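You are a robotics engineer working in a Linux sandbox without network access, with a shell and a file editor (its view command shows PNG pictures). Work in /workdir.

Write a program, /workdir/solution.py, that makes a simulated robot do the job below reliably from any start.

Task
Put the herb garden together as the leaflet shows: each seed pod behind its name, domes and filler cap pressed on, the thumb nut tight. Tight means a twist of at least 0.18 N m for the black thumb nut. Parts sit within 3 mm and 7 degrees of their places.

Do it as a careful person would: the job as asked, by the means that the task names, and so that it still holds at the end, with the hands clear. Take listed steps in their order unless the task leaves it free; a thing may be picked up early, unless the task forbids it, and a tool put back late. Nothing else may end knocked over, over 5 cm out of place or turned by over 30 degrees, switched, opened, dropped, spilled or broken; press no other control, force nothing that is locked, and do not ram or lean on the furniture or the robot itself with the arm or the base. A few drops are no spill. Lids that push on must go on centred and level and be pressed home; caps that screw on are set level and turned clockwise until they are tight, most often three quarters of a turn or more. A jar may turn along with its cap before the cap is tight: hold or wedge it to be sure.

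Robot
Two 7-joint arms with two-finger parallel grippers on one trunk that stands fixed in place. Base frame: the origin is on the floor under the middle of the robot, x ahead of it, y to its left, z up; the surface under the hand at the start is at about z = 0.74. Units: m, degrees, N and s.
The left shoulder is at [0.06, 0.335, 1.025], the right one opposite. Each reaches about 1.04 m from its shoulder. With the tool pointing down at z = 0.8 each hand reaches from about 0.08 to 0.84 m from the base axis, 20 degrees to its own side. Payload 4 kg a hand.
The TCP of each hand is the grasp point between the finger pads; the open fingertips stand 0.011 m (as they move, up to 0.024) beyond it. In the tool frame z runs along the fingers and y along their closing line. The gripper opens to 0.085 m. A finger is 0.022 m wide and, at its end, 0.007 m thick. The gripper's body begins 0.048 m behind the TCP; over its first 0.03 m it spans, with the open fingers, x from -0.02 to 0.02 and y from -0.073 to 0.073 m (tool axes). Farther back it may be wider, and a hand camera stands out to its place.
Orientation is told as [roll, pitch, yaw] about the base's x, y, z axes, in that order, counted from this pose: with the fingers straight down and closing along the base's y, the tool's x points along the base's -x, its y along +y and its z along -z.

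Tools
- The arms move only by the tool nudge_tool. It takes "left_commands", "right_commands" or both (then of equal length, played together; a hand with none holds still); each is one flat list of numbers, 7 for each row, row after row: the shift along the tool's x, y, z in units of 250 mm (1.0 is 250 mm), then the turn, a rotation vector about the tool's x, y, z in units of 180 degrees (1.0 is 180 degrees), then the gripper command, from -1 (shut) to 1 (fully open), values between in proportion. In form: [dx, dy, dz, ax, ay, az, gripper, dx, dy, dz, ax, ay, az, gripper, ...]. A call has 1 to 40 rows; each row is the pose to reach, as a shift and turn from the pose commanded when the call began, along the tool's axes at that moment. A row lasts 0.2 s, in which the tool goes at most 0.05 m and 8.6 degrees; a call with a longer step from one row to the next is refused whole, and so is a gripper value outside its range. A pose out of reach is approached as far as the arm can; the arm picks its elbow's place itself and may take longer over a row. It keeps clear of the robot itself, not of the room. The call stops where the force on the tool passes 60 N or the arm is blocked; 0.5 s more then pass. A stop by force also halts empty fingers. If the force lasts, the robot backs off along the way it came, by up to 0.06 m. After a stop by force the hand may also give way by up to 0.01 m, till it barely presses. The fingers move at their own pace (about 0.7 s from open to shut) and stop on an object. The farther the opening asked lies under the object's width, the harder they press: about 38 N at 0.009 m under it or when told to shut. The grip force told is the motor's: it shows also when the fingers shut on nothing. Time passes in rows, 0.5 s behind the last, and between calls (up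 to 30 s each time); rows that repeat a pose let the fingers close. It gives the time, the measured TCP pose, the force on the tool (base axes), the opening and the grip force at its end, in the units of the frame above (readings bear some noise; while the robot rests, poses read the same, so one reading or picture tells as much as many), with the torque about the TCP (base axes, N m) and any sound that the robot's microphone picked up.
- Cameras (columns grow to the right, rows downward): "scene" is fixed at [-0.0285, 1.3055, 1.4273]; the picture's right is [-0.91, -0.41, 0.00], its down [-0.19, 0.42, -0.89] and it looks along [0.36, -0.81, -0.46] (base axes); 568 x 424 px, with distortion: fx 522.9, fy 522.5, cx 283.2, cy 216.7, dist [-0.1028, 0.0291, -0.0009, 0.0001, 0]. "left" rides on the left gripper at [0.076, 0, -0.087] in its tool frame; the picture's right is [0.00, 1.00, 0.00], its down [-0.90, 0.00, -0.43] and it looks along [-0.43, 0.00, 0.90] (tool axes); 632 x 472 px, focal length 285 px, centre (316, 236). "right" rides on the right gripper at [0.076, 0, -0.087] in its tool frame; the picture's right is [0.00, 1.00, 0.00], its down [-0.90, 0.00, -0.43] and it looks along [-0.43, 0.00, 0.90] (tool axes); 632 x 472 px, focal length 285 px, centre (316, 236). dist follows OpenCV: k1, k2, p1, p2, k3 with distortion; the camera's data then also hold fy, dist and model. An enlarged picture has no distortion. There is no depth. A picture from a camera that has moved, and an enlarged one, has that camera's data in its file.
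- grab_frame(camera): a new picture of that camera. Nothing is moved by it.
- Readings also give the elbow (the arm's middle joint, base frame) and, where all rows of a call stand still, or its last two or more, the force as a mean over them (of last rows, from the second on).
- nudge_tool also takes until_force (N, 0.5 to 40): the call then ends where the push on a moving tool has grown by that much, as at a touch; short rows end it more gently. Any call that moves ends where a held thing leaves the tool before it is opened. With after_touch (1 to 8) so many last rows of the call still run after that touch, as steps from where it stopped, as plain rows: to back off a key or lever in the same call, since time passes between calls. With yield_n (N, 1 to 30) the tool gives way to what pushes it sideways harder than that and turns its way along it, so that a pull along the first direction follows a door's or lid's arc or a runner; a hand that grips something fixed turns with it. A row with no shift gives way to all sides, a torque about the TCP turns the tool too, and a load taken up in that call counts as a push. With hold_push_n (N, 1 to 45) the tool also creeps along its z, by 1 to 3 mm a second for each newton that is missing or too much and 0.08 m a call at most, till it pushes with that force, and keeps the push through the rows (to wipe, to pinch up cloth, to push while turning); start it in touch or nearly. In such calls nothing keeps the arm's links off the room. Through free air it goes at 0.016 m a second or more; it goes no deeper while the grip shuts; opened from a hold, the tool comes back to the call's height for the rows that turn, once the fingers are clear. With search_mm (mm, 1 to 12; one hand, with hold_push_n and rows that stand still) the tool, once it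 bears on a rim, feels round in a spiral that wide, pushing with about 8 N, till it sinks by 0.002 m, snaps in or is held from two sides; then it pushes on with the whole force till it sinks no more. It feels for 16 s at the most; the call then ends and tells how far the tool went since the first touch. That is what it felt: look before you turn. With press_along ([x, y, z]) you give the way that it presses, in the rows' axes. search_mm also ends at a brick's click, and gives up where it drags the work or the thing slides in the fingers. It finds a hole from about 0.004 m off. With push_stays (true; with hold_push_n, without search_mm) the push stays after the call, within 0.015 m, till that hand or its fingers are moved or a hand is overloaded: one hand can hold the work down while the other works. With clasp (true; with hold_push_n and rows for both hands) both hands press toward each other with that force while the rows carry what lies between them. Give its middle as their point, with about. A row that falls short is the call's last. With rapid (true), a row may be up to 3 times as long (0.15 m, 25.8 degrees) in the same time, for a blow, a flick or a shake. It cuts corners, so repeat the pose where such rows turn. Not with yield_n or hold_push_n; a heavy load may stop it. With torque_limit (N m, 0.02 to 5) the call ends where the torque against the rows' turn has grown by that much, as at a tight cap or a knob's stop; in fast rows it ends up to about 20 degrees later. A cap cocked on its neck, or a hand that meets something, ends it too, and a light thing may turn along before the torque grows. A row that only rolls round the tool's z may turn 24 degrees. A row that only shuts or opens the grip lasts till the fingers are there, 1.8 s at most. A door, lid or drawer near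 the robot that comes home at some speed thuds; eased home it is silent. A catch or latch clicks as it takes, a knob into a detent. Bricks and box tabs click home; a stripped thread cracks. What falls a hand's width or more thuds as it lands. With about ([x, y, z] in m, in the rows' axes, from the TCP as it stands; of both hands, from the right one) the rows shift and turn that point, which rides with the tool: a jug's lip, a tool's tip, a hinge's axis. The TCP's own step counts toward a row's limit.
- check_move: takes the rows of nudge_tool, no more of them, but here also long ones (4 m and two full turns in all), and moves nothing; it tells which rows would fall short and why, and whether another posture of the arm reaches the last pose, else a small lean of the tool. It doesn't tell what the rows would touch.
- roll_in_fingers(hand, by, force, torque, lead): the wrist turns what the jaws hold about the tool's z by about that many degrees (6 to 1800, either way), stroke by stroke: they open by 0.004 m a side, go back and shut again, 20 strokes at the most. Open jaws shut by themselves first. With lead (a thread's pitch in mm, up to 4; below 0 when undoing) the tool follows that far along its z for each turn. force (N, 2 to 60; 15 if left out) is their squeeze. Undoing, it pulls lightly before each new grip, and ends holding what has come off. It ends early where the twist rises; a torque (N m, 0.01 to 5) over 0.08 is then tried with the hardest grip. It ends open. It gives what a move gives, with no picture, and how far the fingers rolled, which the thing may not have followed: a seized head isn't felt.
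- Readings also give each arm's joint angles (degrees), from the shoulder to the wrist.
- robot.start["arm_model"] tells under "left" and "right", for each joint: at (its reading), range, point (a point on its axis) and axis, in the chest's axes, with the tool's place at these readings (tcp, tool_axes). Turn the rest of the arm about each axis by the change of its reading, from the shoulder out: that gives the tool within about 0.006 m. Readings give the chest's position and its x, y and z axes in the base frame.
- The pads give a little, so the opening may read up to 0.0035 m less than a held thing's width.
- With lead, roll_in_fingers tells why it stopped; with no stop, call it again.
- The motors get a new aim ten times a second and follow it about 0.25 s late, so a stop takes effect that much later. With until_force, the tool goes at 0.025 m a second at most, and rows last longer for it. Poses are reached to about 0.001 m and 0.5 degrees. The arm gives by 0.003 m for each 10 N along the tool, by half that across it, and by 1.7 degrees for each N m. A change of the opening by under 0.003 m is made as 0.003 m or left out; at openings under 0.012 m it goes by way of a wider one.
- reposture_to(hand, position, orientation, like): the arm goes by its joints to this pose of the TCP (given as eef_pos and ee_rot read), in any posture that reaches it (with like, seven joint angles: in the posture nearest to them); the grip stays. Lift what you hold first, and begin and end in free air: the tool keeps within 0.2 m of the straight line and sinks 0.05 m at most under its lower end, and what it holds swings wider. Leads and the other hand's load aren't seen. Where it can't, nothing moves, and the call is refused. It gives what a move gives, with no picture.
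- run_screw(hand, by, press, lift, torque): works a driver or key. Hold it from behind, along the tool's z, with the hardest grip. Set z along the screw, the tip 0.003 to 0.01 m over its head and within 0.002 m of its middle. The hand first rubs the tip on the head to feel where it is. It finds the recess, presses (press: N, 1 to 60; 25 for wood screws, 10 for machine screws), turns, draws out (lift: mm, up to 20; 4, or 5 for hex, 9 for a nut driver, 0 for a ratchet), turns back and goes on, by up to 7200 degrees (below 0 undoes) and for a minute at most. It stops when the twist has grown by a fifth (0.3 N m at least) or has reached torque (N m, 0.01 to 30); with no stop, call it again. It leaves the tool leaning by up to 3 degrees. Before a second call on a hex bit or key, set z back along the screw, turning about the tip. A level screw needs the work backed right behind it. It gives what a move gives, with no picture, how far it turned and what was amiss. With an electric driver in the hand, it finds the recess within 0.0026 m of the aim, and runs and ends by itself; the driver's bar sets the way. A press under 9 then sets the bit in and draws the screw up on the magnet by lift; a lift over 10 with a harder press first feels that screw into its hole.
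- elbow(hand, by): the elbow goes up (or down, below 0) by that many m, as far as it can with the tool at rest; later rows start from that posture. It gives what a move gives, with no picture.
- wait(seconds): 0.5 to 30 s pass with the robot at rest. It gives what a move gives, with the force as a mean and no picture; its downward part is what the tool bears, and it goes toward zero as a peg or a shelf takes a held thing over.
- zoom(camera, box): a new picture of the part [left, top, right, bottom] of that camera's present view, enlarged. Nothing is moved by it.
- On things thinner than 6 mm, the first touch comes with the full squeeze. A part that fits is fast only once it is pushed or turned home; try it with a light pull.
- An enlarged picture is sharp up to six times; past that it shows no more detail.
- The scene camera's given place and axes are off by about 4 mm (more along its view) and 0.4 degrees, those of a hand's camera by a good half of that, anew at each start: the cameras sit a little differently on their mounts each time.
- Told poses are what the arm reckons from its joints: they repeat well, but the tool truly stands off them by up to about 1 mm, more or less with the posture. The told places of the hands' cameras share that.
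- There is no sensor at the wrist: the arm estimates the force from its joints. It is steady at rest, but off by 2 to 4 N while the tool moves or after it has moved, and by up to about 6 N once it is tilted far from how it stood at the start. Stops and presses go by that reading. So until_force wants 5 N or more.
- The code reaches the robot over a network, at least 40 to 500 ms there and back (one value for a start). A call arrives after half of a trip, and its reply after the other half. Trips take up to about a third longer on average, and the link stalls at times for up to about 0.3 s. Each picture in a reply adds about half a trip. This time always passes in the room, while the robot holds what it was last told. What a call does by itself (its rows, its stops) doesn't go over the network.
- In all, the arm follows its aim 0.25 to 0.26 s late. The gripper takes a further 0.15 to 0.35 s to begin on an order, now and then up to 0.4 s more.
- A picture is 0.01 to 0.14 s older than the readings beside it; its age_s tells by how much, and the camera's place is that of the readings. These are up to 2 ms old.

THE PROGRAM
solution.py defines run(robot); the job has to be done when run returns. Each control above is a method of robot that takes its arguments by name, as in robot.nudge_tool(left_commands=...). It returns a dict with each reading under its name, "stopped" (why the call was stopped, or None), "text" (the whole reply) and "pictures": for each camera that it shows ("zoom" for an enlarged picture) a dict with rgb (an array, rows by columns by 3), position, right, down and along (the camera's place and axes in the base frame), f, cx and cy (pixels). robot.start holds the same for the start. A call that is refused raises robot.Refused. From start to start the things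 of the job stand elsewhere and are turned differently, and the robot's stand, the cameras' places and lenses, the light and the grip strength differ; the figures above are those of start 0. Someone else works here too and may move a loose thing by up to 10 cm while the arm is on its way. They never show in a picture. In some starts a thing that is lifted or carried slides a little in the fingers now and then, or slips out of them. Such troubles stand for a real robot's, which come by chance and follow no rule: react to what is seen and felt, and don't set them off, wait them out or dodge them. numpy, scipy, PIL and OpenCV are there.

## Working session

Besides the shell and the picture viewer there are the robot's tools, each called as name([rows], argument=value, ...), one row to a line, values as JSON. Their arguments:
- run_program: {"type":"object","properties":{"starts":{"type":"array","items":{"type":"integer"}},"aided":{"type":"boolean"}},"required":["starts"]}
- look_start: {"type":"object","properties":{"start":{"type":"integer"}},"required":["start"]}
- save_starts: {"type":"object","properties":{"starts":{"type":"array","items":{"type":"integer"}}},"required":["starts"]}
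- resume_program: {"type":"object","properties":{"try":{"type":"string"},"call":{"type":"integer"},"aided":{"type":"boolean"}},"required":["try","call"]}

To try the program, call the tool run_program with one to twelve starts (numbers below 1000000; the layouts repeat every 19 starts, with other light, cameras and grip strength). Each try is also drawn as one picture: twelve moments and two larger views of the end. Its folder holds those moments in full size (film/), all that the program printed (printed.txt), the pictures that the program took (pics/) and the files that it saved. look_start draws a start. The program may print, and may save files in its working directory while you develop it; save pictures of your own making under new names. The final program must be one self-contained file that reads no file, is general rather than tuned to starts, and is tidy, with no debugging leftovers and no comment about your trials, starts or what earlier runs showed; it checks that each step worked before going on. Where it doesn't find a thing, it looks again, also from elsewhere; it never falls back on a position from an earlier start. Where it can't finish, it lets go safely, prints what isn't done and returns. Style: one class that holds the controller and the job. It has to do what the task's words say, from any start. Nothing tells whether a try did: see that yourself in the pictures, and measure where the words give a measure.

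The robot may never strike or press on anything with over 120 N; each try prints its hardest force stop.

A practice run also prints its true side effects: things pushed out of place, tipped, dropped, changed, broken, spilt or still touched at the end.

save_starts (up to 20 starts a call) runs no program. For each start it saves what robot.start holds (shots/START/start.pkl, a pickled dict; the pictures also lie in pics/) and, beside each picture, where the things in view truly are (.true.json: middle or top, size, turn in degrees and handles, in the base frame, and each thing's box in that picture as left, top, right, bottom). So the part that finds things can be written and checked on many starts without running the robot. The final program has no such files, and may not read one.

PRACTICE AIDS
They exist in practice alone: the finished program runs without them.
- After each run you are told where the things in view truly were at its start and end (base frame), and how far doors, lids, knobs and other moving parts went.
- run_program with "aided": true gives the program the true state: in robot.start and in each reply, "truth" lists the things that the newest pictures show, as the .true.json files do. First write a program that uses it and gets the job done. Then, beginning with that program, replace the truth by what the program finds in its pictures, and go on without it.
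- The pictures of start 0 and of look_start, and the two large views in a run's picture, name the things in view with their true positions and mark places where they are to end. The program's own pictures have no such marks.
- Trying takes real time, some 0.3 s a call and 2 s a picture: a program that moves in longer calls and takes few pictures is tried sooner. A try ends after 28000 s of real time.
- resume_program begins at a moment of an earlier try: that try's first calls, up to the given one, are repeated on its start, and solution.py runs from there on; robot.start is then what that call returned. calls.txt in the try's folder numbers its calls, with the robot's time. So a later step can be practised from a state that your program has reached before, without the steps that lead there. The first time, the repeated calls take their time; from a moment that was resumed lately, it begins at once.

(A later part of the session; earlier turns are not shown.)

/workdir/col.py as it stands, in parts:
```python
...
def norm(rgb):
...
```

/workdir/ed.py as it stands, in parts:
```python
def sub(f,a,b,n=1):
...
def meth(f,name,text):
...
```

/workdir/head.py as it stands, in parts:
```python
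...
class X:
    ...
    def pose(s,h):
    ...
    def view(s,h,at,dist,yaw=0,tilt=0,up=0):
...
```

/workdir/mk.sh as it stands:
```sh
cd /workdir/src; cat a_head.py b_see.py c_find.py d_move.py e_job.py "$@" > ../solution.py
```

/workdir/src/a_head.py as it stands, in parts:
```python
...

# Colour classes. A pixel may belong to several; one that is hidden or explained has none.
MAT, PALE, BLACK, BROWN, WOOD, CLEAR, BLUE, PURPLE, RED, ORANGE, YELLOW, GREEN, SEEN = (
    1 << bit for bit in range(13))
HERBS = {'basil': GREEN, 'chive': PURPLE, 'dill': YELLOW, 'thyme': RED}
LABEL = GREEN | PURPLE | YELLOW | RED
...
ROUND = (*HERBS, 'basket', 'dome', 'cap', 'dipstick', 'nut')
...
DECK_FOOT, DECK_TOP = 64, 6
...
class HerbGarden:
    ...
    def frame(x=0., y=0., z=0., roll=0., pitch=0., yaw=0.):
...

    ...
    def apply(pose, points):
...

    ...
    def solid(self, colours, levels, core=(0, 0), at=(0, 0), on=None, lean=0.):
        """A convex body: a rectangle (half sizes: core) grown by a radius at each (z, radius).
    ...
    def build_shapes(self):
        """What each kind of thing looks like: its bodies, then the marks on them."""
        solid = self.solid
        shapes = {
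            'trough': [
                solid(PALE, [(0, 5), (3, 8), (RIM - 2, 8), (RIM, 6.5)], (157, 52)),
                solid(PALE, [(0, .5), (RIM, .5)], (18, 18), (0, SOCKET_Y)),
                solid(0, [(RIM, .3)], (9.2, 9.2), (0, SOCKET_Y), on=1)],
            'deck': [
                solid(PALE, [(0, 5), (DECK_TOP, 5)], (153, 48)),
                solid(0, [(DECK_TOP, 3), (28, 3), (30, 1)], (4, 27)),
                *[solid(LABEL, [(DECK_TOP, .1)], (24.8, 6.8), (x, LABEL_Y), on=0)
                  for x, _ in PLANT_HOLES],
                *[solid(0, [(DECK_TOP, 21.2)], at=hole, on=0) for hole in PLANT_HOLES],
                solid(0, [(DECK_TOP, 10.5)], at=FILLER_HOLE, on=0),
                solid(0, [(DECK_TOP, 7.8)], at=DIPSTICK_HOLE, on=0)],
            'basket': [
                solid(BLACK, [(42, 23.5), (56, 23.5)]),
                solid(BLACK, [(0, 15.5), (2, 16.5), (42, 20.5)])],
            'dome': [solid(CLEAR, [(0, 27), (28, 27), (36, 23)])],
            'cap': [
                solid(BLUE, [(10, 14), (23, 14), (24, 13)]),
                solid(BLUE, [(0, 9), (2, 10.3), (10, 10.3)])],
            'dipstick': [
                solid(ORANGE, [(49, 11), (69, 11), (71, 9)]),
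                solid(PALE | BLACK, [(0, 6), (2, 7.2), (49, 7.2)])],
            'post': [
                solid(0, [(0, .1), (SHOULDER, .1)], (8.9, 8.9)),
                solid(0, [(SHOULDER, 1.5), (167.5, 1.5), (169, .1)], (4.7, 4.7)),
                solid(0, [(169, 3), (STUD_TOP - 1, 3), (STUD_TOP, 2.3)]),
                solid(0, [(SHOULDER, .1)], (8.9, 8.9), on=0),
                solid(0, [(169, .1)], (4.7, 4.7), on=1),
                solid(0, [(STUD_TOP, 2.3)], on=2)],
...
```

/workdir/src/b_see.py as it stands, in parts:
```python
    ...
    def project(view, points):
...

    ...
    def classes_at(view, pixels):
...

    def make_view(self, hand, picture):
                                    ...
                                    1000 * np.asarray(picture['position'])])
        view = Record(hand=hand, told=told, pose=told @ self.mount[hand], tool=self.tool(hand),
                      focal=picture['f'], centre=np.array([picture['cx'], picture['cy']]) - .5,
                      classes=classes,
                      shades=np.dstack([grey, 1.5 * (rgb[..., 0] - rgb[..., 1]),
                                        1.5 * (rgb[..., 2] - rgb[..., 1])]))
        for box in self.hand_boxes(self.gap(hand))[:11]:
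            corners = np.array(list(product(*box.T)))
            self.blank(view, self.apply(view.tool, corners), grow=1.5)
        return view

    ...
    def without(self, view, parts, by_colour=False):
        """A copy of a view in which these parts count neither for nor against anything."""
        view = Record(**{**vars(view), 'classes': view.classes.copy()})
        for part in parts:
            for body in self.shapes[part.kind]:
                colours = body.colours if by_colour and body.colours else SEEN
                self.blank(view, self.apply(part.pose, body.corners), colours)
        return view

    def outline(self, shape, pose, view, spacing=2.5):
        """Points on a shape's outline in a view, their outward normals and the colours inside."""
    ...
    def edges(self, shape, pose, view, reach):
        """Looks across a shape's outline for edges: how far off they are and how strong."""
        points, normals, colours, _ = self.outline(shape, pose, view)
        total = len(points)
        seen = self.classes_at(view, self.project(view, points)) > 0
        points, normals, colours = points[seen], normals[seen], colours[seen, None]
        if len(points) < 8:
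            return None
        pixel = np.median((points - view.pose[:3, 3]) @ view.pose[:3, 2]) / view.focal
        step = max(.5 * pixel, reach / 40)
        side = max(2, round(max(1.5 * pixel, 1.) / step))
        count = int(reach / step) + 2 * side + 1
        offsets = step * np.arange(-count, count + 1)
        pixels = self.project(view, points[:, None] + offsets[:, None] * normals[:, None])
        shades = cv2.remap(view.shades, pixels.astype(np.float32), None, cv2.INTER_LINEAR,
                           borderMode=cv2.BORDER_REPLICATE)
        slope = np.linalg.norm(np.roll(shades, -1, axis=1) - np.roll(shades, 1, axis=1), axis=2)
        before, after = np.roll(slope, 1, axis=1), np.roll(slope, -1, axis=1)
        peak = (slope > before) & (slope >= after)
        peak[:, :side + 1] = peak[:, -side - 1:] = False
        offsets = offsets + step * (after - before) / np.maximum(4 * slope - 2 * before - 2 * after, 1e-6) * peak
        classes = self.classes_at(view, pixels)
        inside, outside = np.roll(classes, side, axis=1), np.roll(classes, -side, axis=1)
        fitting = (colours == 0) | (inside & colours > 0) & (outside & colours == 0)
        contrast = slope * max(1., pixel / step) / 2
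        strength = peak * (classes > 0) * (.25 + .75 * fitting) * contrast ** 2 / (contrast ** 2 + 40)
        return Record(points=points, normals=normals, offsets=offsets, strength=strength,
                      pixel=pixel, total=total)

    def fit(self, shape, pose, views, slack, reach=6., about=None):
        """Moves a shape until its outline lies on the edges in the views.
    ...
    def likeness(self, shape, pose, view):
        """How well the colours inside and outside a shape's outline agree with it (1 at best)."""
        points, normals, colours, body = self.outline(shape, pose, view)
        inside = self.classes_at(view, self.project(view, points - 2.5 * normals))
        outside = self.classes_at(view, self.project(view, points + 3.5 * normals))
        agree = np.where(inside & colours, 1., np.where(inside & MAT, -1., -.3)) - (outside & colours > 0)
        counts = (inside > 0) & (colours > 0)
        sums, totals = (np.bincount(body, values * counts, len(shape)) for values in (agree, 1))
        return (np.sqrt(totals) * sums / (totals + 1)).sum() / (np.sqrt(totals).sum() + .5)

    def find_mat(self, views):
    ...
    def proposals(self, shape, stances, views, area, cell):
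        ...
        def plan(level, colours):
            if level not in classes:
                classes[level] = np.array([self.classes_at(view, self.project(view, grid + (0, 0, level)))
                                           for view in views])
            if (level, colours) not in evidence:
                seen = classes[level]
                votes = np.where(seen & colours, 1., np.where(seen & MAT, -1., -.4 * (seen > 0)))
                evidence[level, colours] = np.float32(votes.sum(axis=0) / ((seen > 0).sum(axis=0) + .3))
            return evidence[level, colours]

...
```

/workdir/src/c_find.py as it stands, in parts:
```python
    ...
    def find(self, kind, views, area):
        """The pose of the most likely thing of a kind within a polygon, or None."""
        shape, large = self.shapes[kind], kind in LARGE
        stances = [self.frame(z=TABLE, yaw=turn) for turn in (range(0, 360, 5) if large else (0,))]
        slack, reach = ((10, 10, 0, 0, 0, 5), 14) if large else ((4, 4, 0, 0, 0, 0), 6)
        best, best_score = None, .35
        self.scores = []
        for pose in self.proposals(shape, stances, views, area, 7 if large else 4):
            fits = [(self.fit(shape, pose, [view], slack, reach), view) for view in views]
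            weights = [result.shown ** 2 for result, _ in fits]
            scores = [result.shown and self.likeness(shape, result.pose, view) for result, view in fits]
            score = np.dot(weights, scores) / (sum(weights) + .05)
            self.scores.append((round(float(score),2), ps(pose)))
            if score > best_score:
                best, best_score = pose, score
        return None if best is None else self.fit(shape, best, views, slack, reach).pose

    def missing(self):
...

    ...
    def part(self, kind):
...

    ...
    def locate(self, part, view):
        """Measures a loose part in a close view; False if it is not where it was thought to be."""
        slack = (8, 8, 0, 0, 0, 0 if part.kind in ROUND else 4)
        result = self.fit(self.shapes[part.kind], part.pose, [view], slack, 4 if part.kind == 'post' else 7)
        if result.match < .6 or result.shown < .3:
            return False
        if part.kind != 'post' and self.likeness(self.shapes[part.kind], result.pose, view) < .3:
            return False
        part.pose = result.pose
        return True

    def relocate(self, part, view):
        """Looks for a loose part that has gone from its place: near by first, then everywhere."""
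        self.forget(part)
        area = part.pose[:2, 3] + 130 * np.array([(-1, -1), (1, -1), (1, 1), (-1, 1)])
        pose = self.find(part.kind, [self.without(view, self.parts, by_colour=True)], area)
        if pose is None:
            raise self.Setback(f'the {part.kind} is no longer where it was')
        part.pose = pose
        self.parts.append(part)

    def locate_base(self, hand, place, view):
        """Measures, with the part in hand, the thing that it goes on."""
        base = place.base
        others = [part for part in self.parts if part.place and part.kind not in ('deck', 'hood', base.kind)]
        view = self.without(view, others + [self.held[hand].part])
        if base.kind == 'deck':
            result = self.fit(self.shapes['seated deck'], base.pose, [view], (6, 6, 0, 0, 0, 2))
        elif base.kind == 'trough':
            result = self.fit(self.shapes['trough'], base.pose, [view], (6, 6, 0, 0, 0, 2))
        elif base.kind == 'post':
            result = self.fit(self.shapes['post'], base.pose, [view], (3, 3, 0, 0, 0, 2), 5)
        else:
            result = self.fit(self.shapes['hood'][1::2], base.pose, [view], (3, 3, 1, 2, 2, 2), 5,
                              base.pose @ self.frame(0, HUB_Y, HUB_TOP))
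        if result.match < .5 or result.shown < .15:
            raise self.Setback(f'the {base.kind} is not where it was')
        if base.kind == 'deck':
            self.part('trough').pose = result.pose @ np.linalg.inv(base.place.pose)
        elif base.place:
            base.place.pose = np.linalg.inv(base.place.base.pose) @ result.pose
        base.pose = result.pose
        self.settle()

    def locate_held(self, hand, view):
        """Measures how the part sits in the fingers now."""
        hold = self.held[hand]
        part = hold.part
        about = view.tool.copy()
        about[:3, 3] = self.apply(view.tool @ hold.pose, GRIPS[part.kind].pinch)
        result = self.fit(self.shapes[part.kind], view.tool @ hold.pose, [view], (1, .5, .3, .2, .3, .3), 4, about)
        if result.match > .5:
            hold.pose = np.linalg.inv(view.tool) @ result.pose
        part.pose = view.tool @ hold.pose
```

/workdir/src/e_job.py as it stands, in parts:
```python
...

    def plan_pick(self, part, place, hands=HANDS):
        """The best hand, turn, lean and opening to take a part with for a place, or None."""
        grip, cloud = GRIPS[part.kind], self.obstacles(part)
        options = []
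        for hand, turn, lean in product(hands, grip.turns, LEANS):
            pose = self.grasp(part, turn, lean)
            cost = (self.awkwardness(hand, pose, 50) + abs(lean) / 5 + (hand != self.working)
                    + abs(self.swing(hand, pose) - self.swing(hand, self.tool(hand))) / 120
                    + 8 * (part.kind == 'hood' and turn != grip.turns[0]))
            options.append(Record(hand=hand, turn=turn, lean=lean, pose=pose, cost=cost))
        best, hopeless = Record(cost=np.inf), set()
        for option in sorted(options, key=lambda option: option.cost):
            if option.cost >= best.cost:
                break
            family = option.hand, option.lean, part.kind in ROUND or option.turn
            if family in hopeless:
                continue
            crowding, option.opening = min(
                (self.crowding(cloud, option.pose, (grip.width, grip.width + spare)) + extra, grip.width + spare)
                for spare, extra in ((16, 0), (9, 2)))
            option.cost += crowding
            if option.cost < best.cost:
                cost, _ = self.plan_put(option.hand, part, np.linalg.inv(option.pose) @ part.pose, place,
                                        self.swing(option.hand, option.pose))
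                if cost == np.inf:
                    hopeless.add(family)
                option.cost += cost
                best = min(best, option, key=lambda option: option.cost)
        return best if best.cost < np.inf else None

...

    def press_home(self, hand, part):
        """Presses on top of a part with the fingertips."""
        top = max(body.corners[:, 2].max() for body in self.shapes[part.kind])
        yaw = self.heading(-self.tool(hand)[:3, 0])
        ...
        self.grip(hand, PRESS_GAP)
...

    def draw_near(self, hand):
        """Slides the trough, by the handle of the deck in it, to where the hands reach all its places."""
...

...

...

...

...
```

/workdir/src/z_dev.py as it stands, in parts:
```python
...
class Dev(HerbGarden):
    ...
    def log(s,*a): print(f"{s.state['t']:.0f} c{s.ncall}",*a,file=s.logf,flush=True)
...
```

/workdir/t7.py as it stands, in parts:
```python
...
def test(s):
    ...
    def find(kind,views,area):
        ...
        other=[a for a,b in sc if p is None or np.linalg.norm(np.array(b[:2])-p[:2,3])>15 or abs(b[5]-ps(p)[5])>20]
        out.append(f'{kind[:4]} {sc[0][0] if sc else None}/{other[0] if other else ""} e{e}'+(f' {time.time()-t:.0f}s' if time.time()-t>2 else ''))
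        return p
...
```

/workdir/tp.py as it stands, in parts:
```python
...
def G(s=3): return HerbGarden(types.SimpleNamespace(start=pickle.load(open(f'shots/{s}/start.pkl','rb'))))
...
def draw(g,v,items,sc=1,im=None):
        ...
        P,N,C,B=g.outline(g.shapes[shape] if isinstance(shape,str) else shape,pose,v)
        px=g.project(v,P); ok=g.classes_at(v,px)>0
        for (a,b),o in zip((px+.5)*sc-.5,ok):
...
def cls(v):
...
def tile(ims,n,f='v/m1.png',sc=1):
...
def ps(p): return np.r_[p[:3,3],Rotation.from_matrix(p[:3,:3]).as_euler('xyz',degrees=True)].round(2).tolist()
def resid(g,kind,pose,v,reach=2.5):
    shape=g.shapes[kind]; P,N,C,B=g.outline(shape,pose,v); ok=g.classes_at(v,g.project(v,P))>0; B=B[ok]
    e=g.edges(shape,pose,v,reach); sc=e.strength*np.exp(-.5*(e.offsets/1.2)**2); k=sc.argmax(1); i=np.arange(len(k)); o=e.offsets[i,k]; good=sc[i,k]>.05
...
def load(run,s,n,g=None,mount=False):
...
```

```bash
cd /workdir && python - <<'EOF'
from ed import *
sub('b',"""        return (np.sqrt(totals) * sums / (totals + 1)).sum() / (np.sqrt(totals).sum() + .5)
""","""        weights = np.sqrt(totals) * [1 if body.on is None else .5 for body in shape]
        return (weights * sums / (totals + 1)).sum() / (weights.sum() + .5)
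""")
sub('b',"""        points, normals, colours, body = self.outline(shape, pose, view)
        inside = self.classes_at(view, self.project(view, points - 2.5""","""        points, normals, colours, owner = self.outline(shape, pose, view)
        inside = self.classes_at(view, self.project(view, points - 2.5""")
sub('b',"np.bincount(body, values","np.bincount(owner, values")
sub('a',"solid(PALE, [(0, 5), (DECK_TOP, 5)], (153, 48)),","solid(PALE | LABEL, [(0, 5), (DECK_TOP, 5)], (153, 48)),")
sub('c',"""slack, reach = ((10, 10, 0, 0, 0, 5), 14) if large else ((4, 4, 0, 0, 0, 0), 6)""","""slack, reach = ((10, 10, 3, 0, 0, 5), 14) if large else ((4, 4, 0, 0, 0, 0), 6)""")
sub('c',"""        return None if best is None else self.fit(shape, best, views, slack, reach).pose
""","""        return None if best is None else self.fit(shape, best, views, np.multiply(slack, (1, 1, 0, 1, 1, 1)), reach).pose
""")
EOF
cat > t9.py <<'EOF'
from tp import *
import sys
ims=[]
for a in sys.argv[1:]:
    s,n=map(int,a.split(':'))
    g=G(s); g.mount,g.parts,g.mat=pickle.load(open(f'v/survey{s}.pkl','rb'))
    v=load(12,s,n,g); ims.append(draw(g,v,[(p.kind,p.pose) for p in g.parts],1.5))
tile(ims,2)
EOF
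export OMP_NUM_THREADS=1; (python t7.py 7 4 > v/a.txt 2>&1 & python t7.py 14 16 10 > v/b.txt 2>&1; wait); cat v/a.txt v/b.txt; python t9.py 10:6 10:9 7:7 16:8
```

```text
7 15s deck 0.38/0.19 e1.7 2s | trou 0.4/0.01 e0.6 | leaf 0.72/0.39 e 5s | hood 0.92/0.04 e0.6 | hold 0.61/0.37 e | basi 0.66/0.0 e0.7 | chiv 0.79/0.0 e1.8 | dill 0.78/0.0 e0.0 | thym 0.84/0.0 e2.1 | bask 0.84/0.81 e2.3 | bask 0.81/0.74 e1.6 | bask 0.74/0.57 e0.5 | bask 0.57/0.0 e1.4 | dome 0.93/0.92 e1.1 | dome 0.92/0.91 e2.5 | dome 0.91/0.9 e1.2 | dome 0.9/-0.22 e118.5 | cap 0.88/0.0 e | dips 0.11/0.11 e | nut 0.77/0.13 e | dips 0.11/0.11 e | dips 0.11/0.11 e ['dipstick'] ['basil', 'chive', 'dill', 'thyme']
4 17s deck 0.44/0.16 e2.5 2s | trou 0.77/0.04 e3.5 | leaf 0.71/0.2 e 5s | hood 0.92/-0.03 e5.7 | hold 0.8/0.54 e | basi 0.67/0.0 e1.5 | chiv 0.78/0.0 e1.1 | dill 0.76/0.0 e1.7 | thym 0.81/0.0 e1.1 | bask 0.76/0.65 e1.1 | bask 0.65/0.57 e1.5 | bask 0.57/0.47 e1.4 | bask 0.47/-0.3 e2.0 | dome 0.93/0.92 e1.2 | dome 0.92/0.91 e107.2 | dome 0.91/0.89 e1.5 | dome 0.89/-0.43 e1.1 | cap 0.9/0.0 e | dips 0.78/0.0 e1.2 | nut 0.88/0.14 e [] ['basil', 'chive', 'dill', 'thyme']
14 14s deck 0.43/0.1 e1.6 | trou 0.65/0.27 e2.1 | leaf 0.78/0.29 e 4s | hood 0.74/-0.1 e1.8 | hold 0.79/0.55 e | basi 0.71/0.0 e1.1 | chiv 0.74/0.0 e1.0 | dill 0.75/0.0 e0.6 | thym 0.84/0.0 e1.3 | bask 0.86/0.76 e0.9 | bask 0.76/0.71 e1.1 | bask 0.71/0.65 e0.6 | bask 0.65/-0.22 e1.3 | dome 0.93/0.9 e0.7 | dome 0.9/0.88 e0.1 | dome 0.88/0.85 e0.8 | dome 0.85/-0.52 e143.9 | cap 0.89/0.0 e | dips 0.48/0.0 e0.3 | nut 0.79/0.38 e [] ['basil', 'chive', 'dill', 'thyme']
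16 15s deck 0.51/0.19 e3.4 2s | trou 0.84/0.08 e4.1 | leaf 0.8/0.36 e 4s | hood 0.93/-0.01 e3.1 | hold 0.86/0.62 e | basi 0.65/0.0 e2.1 | chiv 0.82/0.0 e1.0 | dill 0.71/0.0 e2.2 | thym 0.81/0.0 e1.4 | bask 0.89/0.86 e1.3 | bask 0.86/0.86 e0.9 | bask 0.86/0.8 e1.9 | bask 0.8/-0.21 e1.6 | dome 0.93/0.92 e1.6 | dome 0.92/0.89 e92.8 | dome 0.89/0.89 e1.2 | dome 0.89/0.22 e1.5 | cap 0.85/0.0 e | dips 0.61/0.0 e1.4 | nut 0.89/0.03 e [] ['basil', 'chive', 'dill', 'thyme']
10 15s deck 0.54/0.21 e0.7 2s | trou 0.79/0.36 e0.6 | leaf 0.71/0.22 e 5s | hood 0.9/-0.02 e2.2 | hold 0.8/0.8 e | basi 0.7/0.0 e1.0 | chiv 0.76/0.0 e0.2 | dill 0.81/0.0 e0.7 | thym 0.85/0.0 e0.4 | bask 0.87/0.84 e0.2 | bask 0.84/0.82 e0.6 | bask 0.82/0.7 e0.6 | bask 0.7/0.08 e1.3 | dome 0.93/0.92 e0.3 | dome 0.92/0.92 e0.5 | dome 0.92/0.91 e93.1 | dome 0.91/0.0 e0.1 | cap 0.79/0.0 e | dips 0.74/0.0 e1.7 | nut 0.85/0.31 e [] ['basil', 'chive', 'dill', 'thyme']
```

View /workdir/v/m1.png

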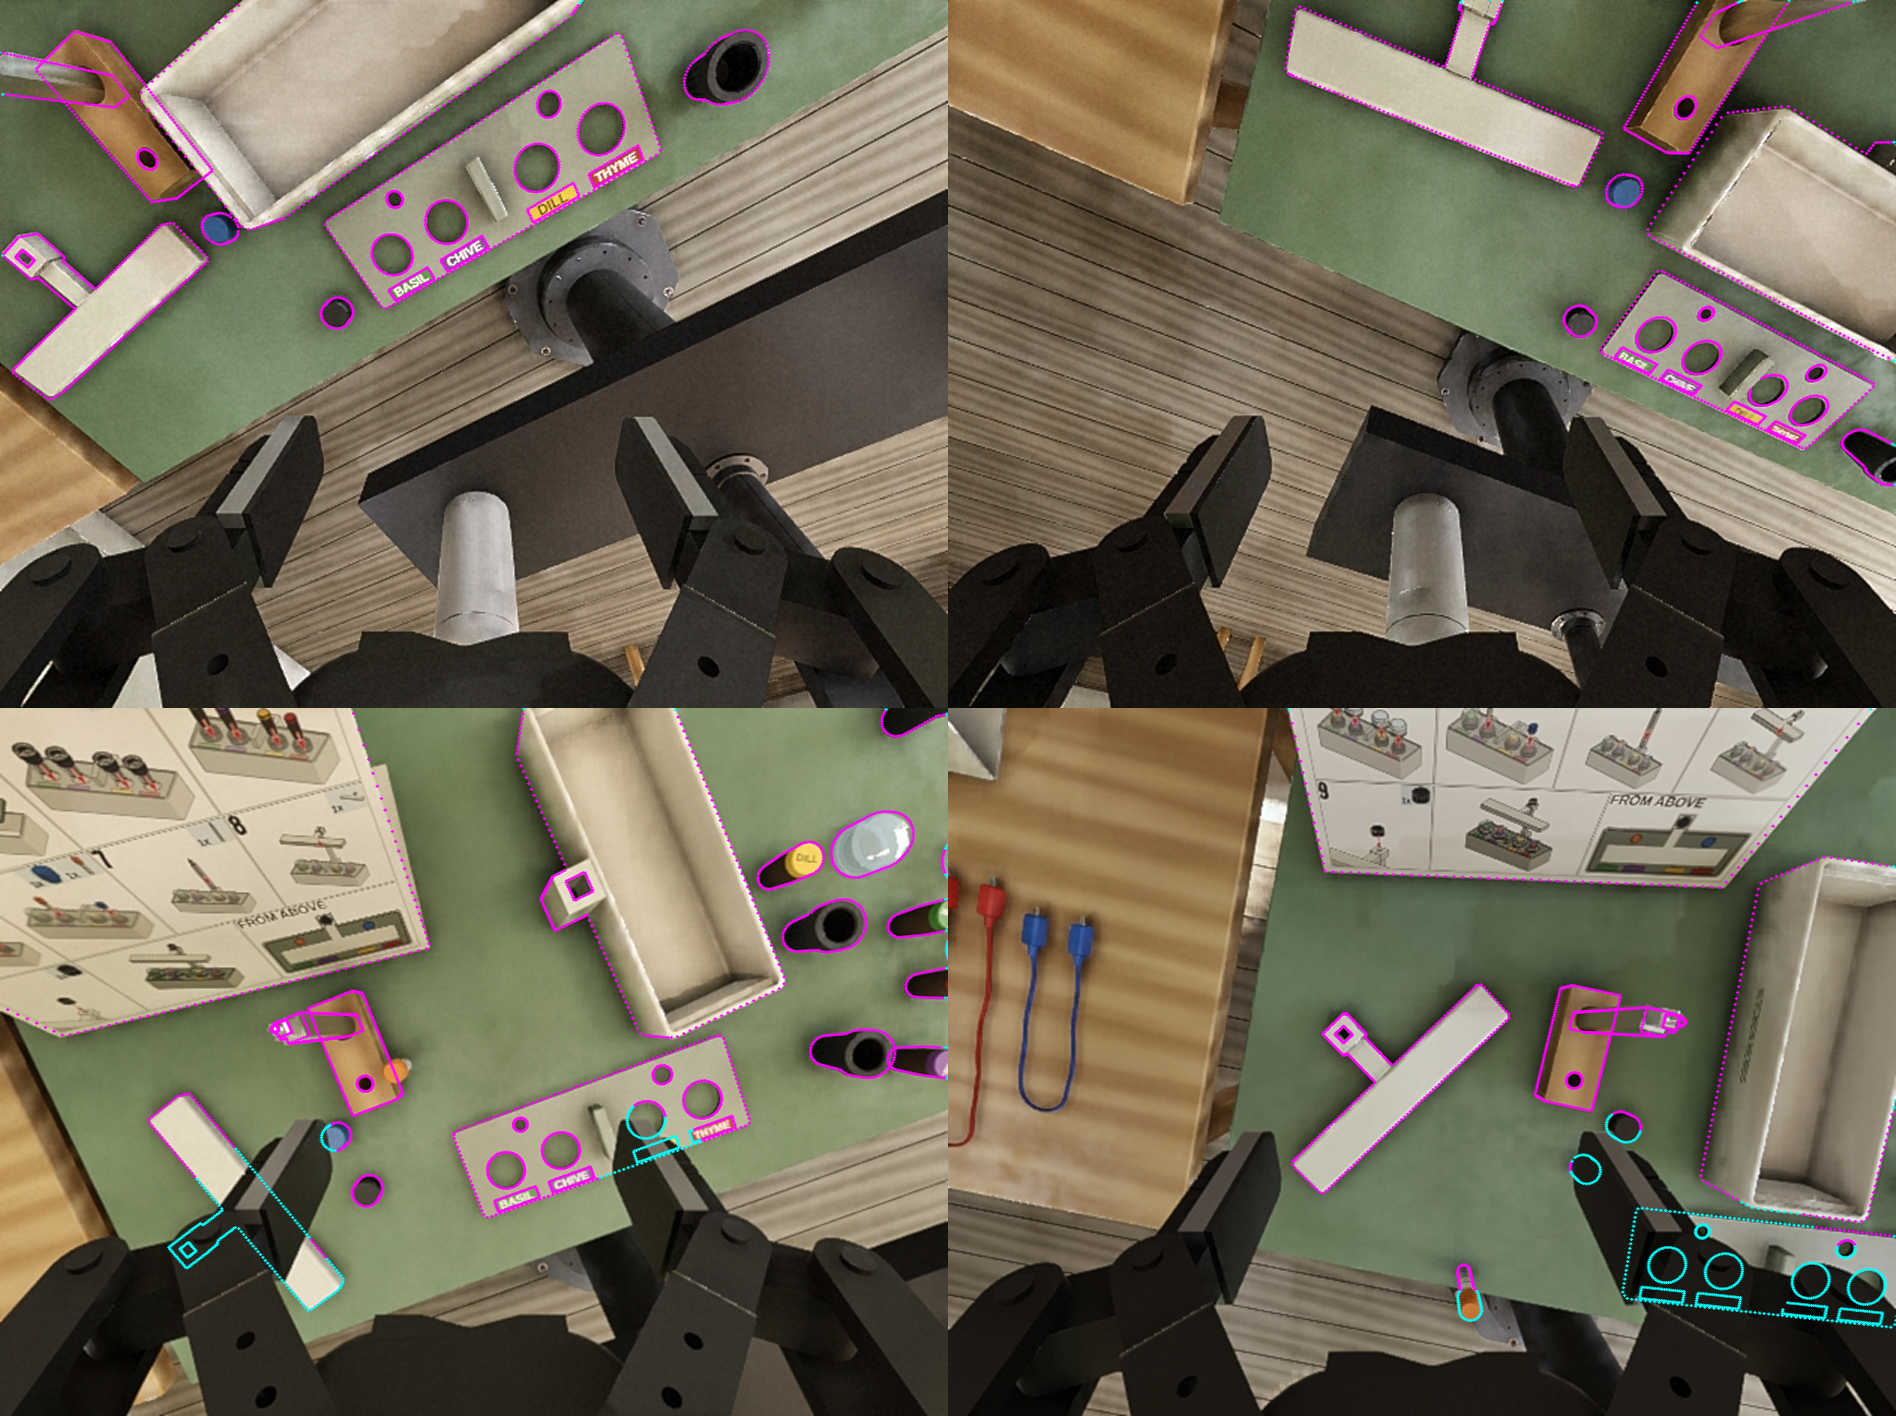

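```bash
cd /workdir && cat > t8.py <<'EOF'
from tp import *
import sys
s=int(sys.argv[1])
g=G(s); V=[load(12,s,n,g) for n in (0,6,7,8,9,10)]
tile([cls(v) for v in V[:3]]+[v.rgb[:,:,::-1] for v in V[:3]]+[cls(v) for v in V[3:]]+[v.rgb[:,:,::-1] for v in V[3:]],3,sc=.7)
EOF
python t8.py 7
```

```text
(no output)
```

View /workdir/v/m1.png

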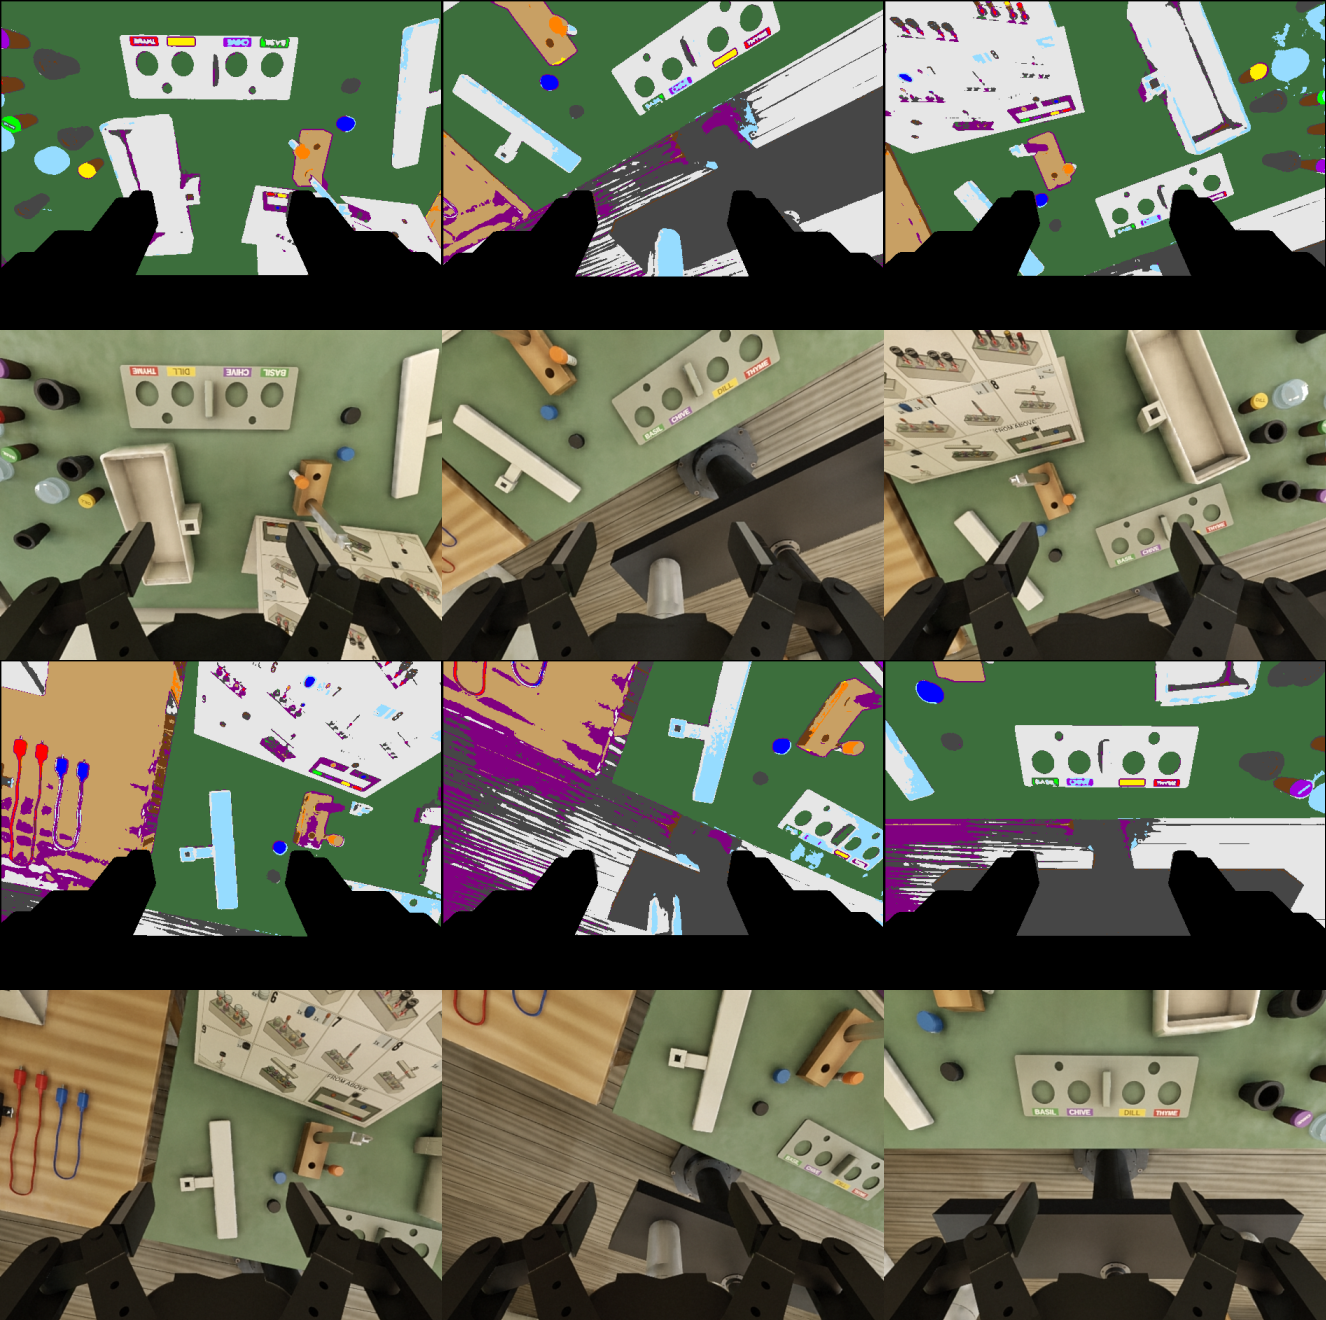

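```bash
cd /workdir && cat > t8.py <<'EOF'
from tp import *
import sys
s=int(sys.argv[1])
g=G(s); g.mount,g.parts,g.mat=pickle.load(open(f'v/survey{s}.pkl','rb'))
V=[load(12,s,n,g) for n in range(17) if n!=13]
t=[t for v in V for t in v.d['state']['truth'] if 'dips' in t['name']][0]; print(t)
W=[g.without(v,g.parts,True) for v in V]
p=g.frame(*np.array(t['centre'][:2])*1000,740)
print(g.find('dipstick',W,g.mat),g.scores)
ims=[]
for v in W:
    r=g.fit(g.shapes['dipstick'],p,[v],(4,4,0,0,0,0),6)
    if r.shown>0:
        print(round(r.shown,2),ps(r.pose),round(g.likeness(g.shapes['dipstick'],r.pose,v),2))
        c=g.project(v,g.apply(p,(0,0,40)))*5
        a=draw(g,v,[('dipstick',r.pose)],5); b=cv2.resize(cls(v),None,fx=5,fy=5,interpolation=0)
        ims.append(np.vstack([cv2.getRectSubPix(x,(260,260),tuple(map(float,c))) for x in(a,b)]))
tile(ims,7)
EOF
python t8.py 7
```

```text
{'name': 'orange dipstick', 'centre': [0.609, 0.205, 0.775], 'size': [0.022, 0.022, 0.071], 'yaw': 157.0, 'tilt': 0, 'foot_top_z': [0.74, 0.811]}
None [(0.1, [607.03, 217.03, 740.0, 0.0, 0.0, 0.0]), (-0.57, [747.03, -394.97, 740.0, 0.0, 0.0, 0.0]), (0.0, [459.03, -482.97, 740.0, 0.0, 0.0, 0.0]), (0.0, [583.03, -242.97, 740.0, 0.0, 0.0, 0.0]), (-0.25, [459.03, -234.97, 740.0, 0.0, 0.0, 0.0])]
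0.66 [610.07, 203.67, 740.0, 0.0, -0.0, -0.0] 0.84
0.66 [608.35, 204.79, 740.0, 0.0, -0.0, 0.0] 0.88
0.79 [609.82, 204.61, 740.0, 0.0, -0.0, 0.0] 0.72
0.46 [609.05, 205.26, 740.0, 0.0, -0.0, 0.0] 0.73
0.83 [609.18, 205.89, 740.0, -0.0, -0.0, 0.0] 0.06
0.75 [608.73, 205.23, 740.0, -0.0, -0.0, 0.0] 0.45
0.11 [609.43, 204.58, 740.0, -0.0, -0.0, 0.0] 0.64
0.15 [609.54, 206.63, 740.0, -0.0, -0.0, -0.0] 0.74
0.1 [611.48, 208.27, 740.0, -0.0, 0.0, -0.0] 0.71
```

View /workdir/v/m1.png

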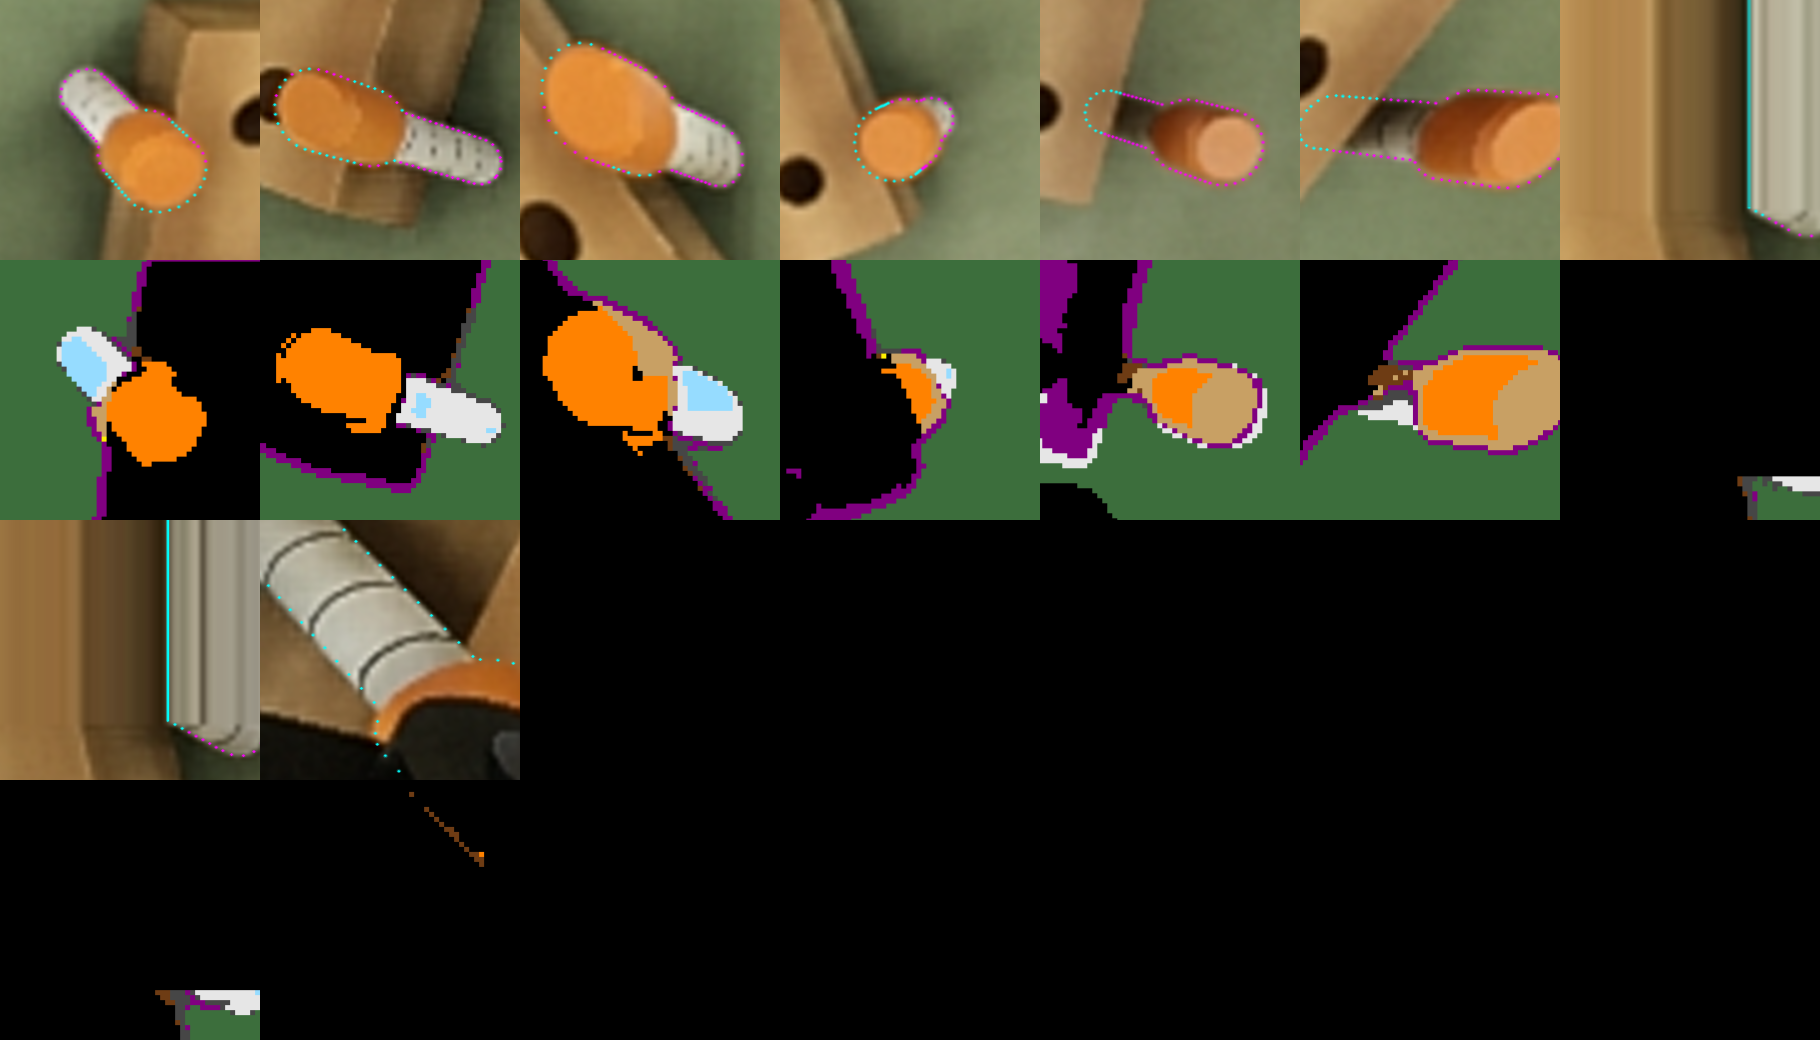

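```bash
cd /workdir && python - <<'EOF'
from ed import *
sub('a',"""# Colour classes. A pixel may belong to several; one that is hidden or explained has none.
MAT, PALE, BLACK, BROWN, WOOD, CLEAR, BLUE, PURPLE, RED, ORANGE, YELLOW, GREEN, SEEN = (
    1 << bit for bit in range(13))""","""# Pixel classes. A pixel is SEEN and of any number of colours, or COVERED by a known thing, or neither.
MAT, PALE, BLACK, BROWN, WOOD, CLEAR, BLUE, PURPLE, RED, ORANGE, YELLOW, GREEN, SEEN, COVERED = (
    1 << bit for bit in range(14))""")
sub('a',"solid(ORANGE, [(49","solid(ORANGE | WOOD, [(49")
sub('b',"self.blank(view, self.apply(view.tool, corners), grow=1.5)","self.blank(view, self.apply(view.tool, corners), SEEN, 0)")
meth('b','blank','''
    def blank(self, view, corners, colours, new_class):
        """Gives the pixels of these colours inside a body's outline another class."""
        distance = (corners - view.pose[:3, 3]) @ view.pose[:3, 2]
        if distance.max() > 5:
            mask = np.zeros(view.classes.shape, np.uint8)
            hull = cv2.convexHull(np.rint(self.project(view, corners)).astype(np.int32))
            cv2.fillConvexPoly(mask, hull, 1)
            cv2.polylines(mask, [hull], True, 1, int(3 * view.focal / max(distance.mean(), 60)) + 2)
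            view.classes[(mask > 0) & (view.classes & colours > 0)] = new_class
''')
sub('b',"body.corners), colours)","body.corners), colours, COVERED)")
sub('b',"seen = self.classes_at(view, self.project(view, points)) > 0","seen = self.classes_at(view, self.project(view, points)) & SEEN > 0")
sub('b',"peak * (classes > 0) *","peak * (classes & SEEN > 0) *")
sub('b',"counts = (inside > 0) &","counts = (inside & SEEN > 0) &")
sub('b',"-.4 * (seen > 0)))","-.4 * (seen & SEEN > 0)))")
sub('c',"""        slack = (8, 8, 0, 0, 0, 0 if part.kind in ROUND else 4)
""","""        view = self.without(view, [other for other in self.parts if other is not part and other.kind != 'post'], by_colour=True)
        slack = (8, 8, 0, 0, 0, 0 if part.kind in ROUND else 4)
""")
sub('c',"""        self.scores = []
""","")
sub('c',"""            self.scores.append((round(float(score),2), ps(pose)))
""","")
EOF
sed -i 's/g.classes_at(v,px)>0/g.classes_at(v,px)\&SEEN>0/; s/g.classes_at(v,g.project(v,P))>0/g.classes_at(v,g.project(v,P))\&SEEN>0/' tp.py
sed -i '/sc=sorted/d; /other=\[/d; s/{sc\[0\]\[0\] if sc else None}\/{other\[0\] if other else ""} //' t7.py
export OMP_NUM_THREADS=1; (python t7.py 0 2 4 6 7 > v/a.txt 2>&1 & python t7.py 9 10 13 14 16 > v/b.txt 2>&1; wait); cat v/a.txt v/b.txt | sed 's/ | / /g' | cut -c1-300
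cat >> src/z_dev.py <<'EOF'
def wrap(name,show=lambda s,a,r:''):
    f=getattr(HerbGarden,name)
    def w(s,*a,**k):
        old,s.tag=s.tag,name; t=time.time()
        try: r=f(s,*a,**k)
        except Exception as e: s.log(name,'RAISED',repr(e)[:150]); raise
        finally: s.tag=old
        s.log(name,show(s,a,r),f'({time.time()-t:.0f}s)'); return r
    setattr(Dev,name,w)
def tru(s,part):
    c=[t for t in s.state.get('truth',[]) if part.kind in t['name']]
    if not c: return ''
    top=np.vstack([b.corners for b in s.shapes[part.kind]]); mid=s.apply(part.pose,(top.max(0)+top.min(0))/2)
    t=min(c,key=lambda t:np.linalg.norm(np.array(t['centre'])*1000-mid))
    return f"err{(mid-np.array(t['centre'])*1000).round(1).tolist()} yaw{t['yaw']} tilt{t['tilt']}"
wrap('survey',lambda s,a,r:([(p.kind,ps(p.pose)) for p in s.parts],s.missing(),{h:ps(m) for h,m in s.mount.items()}))
wrap('plan_pick',lambda s,a,r:(a[0].kind,r and (r.hand,r.turn,r.lean,r.opening,round(float(r.cost),1))))
wrap('locate',lambda s,a,r:(a[0].kind,r,ps(a[0].pose),tru(s,a[0])))
wrap('relocate',lambda s,a,r:(a[0].kind,ps(a[0].pose),tru(s,a[0])))
wrap('locate_held',lambda s,a,r:(ps(s.held[a[0]].pose),tru(s,s.held[a[0]].part)))
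wrap('locate_base',lambda s,a,r:(a[1].base.kind,ps(a[1].base.pose),tru(s,a[1].base)))
wrap('inspect',lambda s,a,r:(a[1].kind,tru(s,a[1])))
wrap('install',lambda s,a,r:a[0].kind+' ================')
for n in('pick','aim','insert','draw_near','tighten','press_home','recover'): wrap(n)
EOF
cat > src/x_run.py <<'EOF'
def run(robot):
    g=Dev(robot)
    try: g.run()
    except Exception:
        g.log(traceback.format_exc()); print(traceback.format_exc()[-600:])
EOF
sh mk.sh z_dev.py x_run.py; python -c "import solution"
```

```text
0 18s deck e3.2 2s trou e4.3 leaf e 6s hood e3.4 hold e basi e1.3 chiv e1.5 dill e1.0 thym e1.4 bask e1.5 bask e1.8 bask e1.1 bask e0.7 dome e1.3 dome e137.9 dome e1.0 dome e1.5 cap e dips e0.7 nut e [] ['basil', 'chive', 'dill', 'thyme']
2 18s deck e1.6 2s trou e2.7 leaf e 6s hood e1.4 hold e basi e0.5 chiv e1.1 dill e1.2 thym e0.1 bask e1.2 bask e0.9 bask e1.2 bask e1.4 dome e0.5 dome e0.8 dome e0.4 dome e106.6 cap e dips e1.5 nut e [] ['basil', 'chive', 'dill', 'thyme']
4 18s deck e2.5 3s trou e3.1 leaf e 6s hood e5.7 hold e basi e1.5 chiv e1.1 dill e1.7 thym e1.1 bask e1.1 bask e1.5 bask e1.4 bask e2.0 dome e1.1 dome e107.2 dome e1.1 dome e1.5 cap e dips e1.2 nut e [] ['basil', 'chive', 'dill', 'thyme']
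6 17s deck e0.8 2s trou e0.8 leaf e 5s hood e1.2 hold e basi e0.7 chiv e0.8 dill e1.4 thym e0.6 bask e0.8 bask e1.1 bask e1.4 bask e1.2 dome e1.0 dome e1.1 dome e129.3 dome e0.7 cap e dips e0.7 nut e [] ['basil', 'chive', 'dill', 'thyme']
7 17s deck e1.7 3s trou e0.6 leaf e 5s hood e0.6 hold e basi e0.7 chiv e1.8 dill e0.0 thym e2.1 bask e2.3 bask e1.6 bask e0.5 bask e1.4 dome e1.1 dome e2.4 dome e1.2 dome e118.5 cap e dips e0.6 nut e [] ['basil', 'chive', 'dill', 'thyme']
9 18s deck e2.9 2s trou e2.4 leaf e 6s hood e1.4 hold e basi e1.3 chiv e1.1 dill e0.6 thym e1.4 bask e0.3 bask e0.6 bask e0.8 bask e0.8 dome e0.2 dome e210.5 dome e0.2 dome e0.7 cap e dips e0.5 nut e [] ['basil', 'chive', 'dill', 'thyme']
10 17s deck e0.7 2s trou e0.6 leaf e 5s hood e2.2 hold e basi e1.0 chiv e0.2 dill e0.7 thym e0.4 bask e0.2 bask e0.6 bask e0.6 bask e1.3 dome e0.3 dome e0.5 dome e93.1 dome e0.1 cap e dips e1.7 nut e [] ['basil', 'chive', 'dill', 'thyme']
13 17s deck e2.8 2s trou e3.0 leaf e 5s hood e0.6 hold e basi e0.5 chiv e0.7 dill e0.5 thym e0.4 bask e0.8 bask e1.1 bask e0.3 bask e0.8 dome e0.2 dome e0.9 dome e0.6 dome e145.1 cap e dips e1.4 nut e [] ['basil', 'chive', 'dill', 'thyme']
14 16s deck e1.7 trou e2.1 leaf e 6s hood e1.8 hold e basi e1.1 chiv e1.0 dill e0.6 thym e1.3 bask e0.9 bask e1.1 bask e0.6 bask e1.3 dome e0.7 dome e0.2 dome e0.8 dome e143.8 cap e dips e0.3 nut e [] ['basil', 'chive', 'dill', 'thyme']
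16 18s deck e3.4 2s trou e4.1 leaf e 5s hood e3.1 hold e basi e2.1 chiv e1.0 dill e2.2 thym e1.4 bask e1.3 bask e0.9 bask e1.9 bask e1.6 dome e1.6 dome e92.9 dome e1.2 dome e1.5 cap e dips e1.4 nut e [] ['basil', 'chive', 'dill', 'thyme']
```

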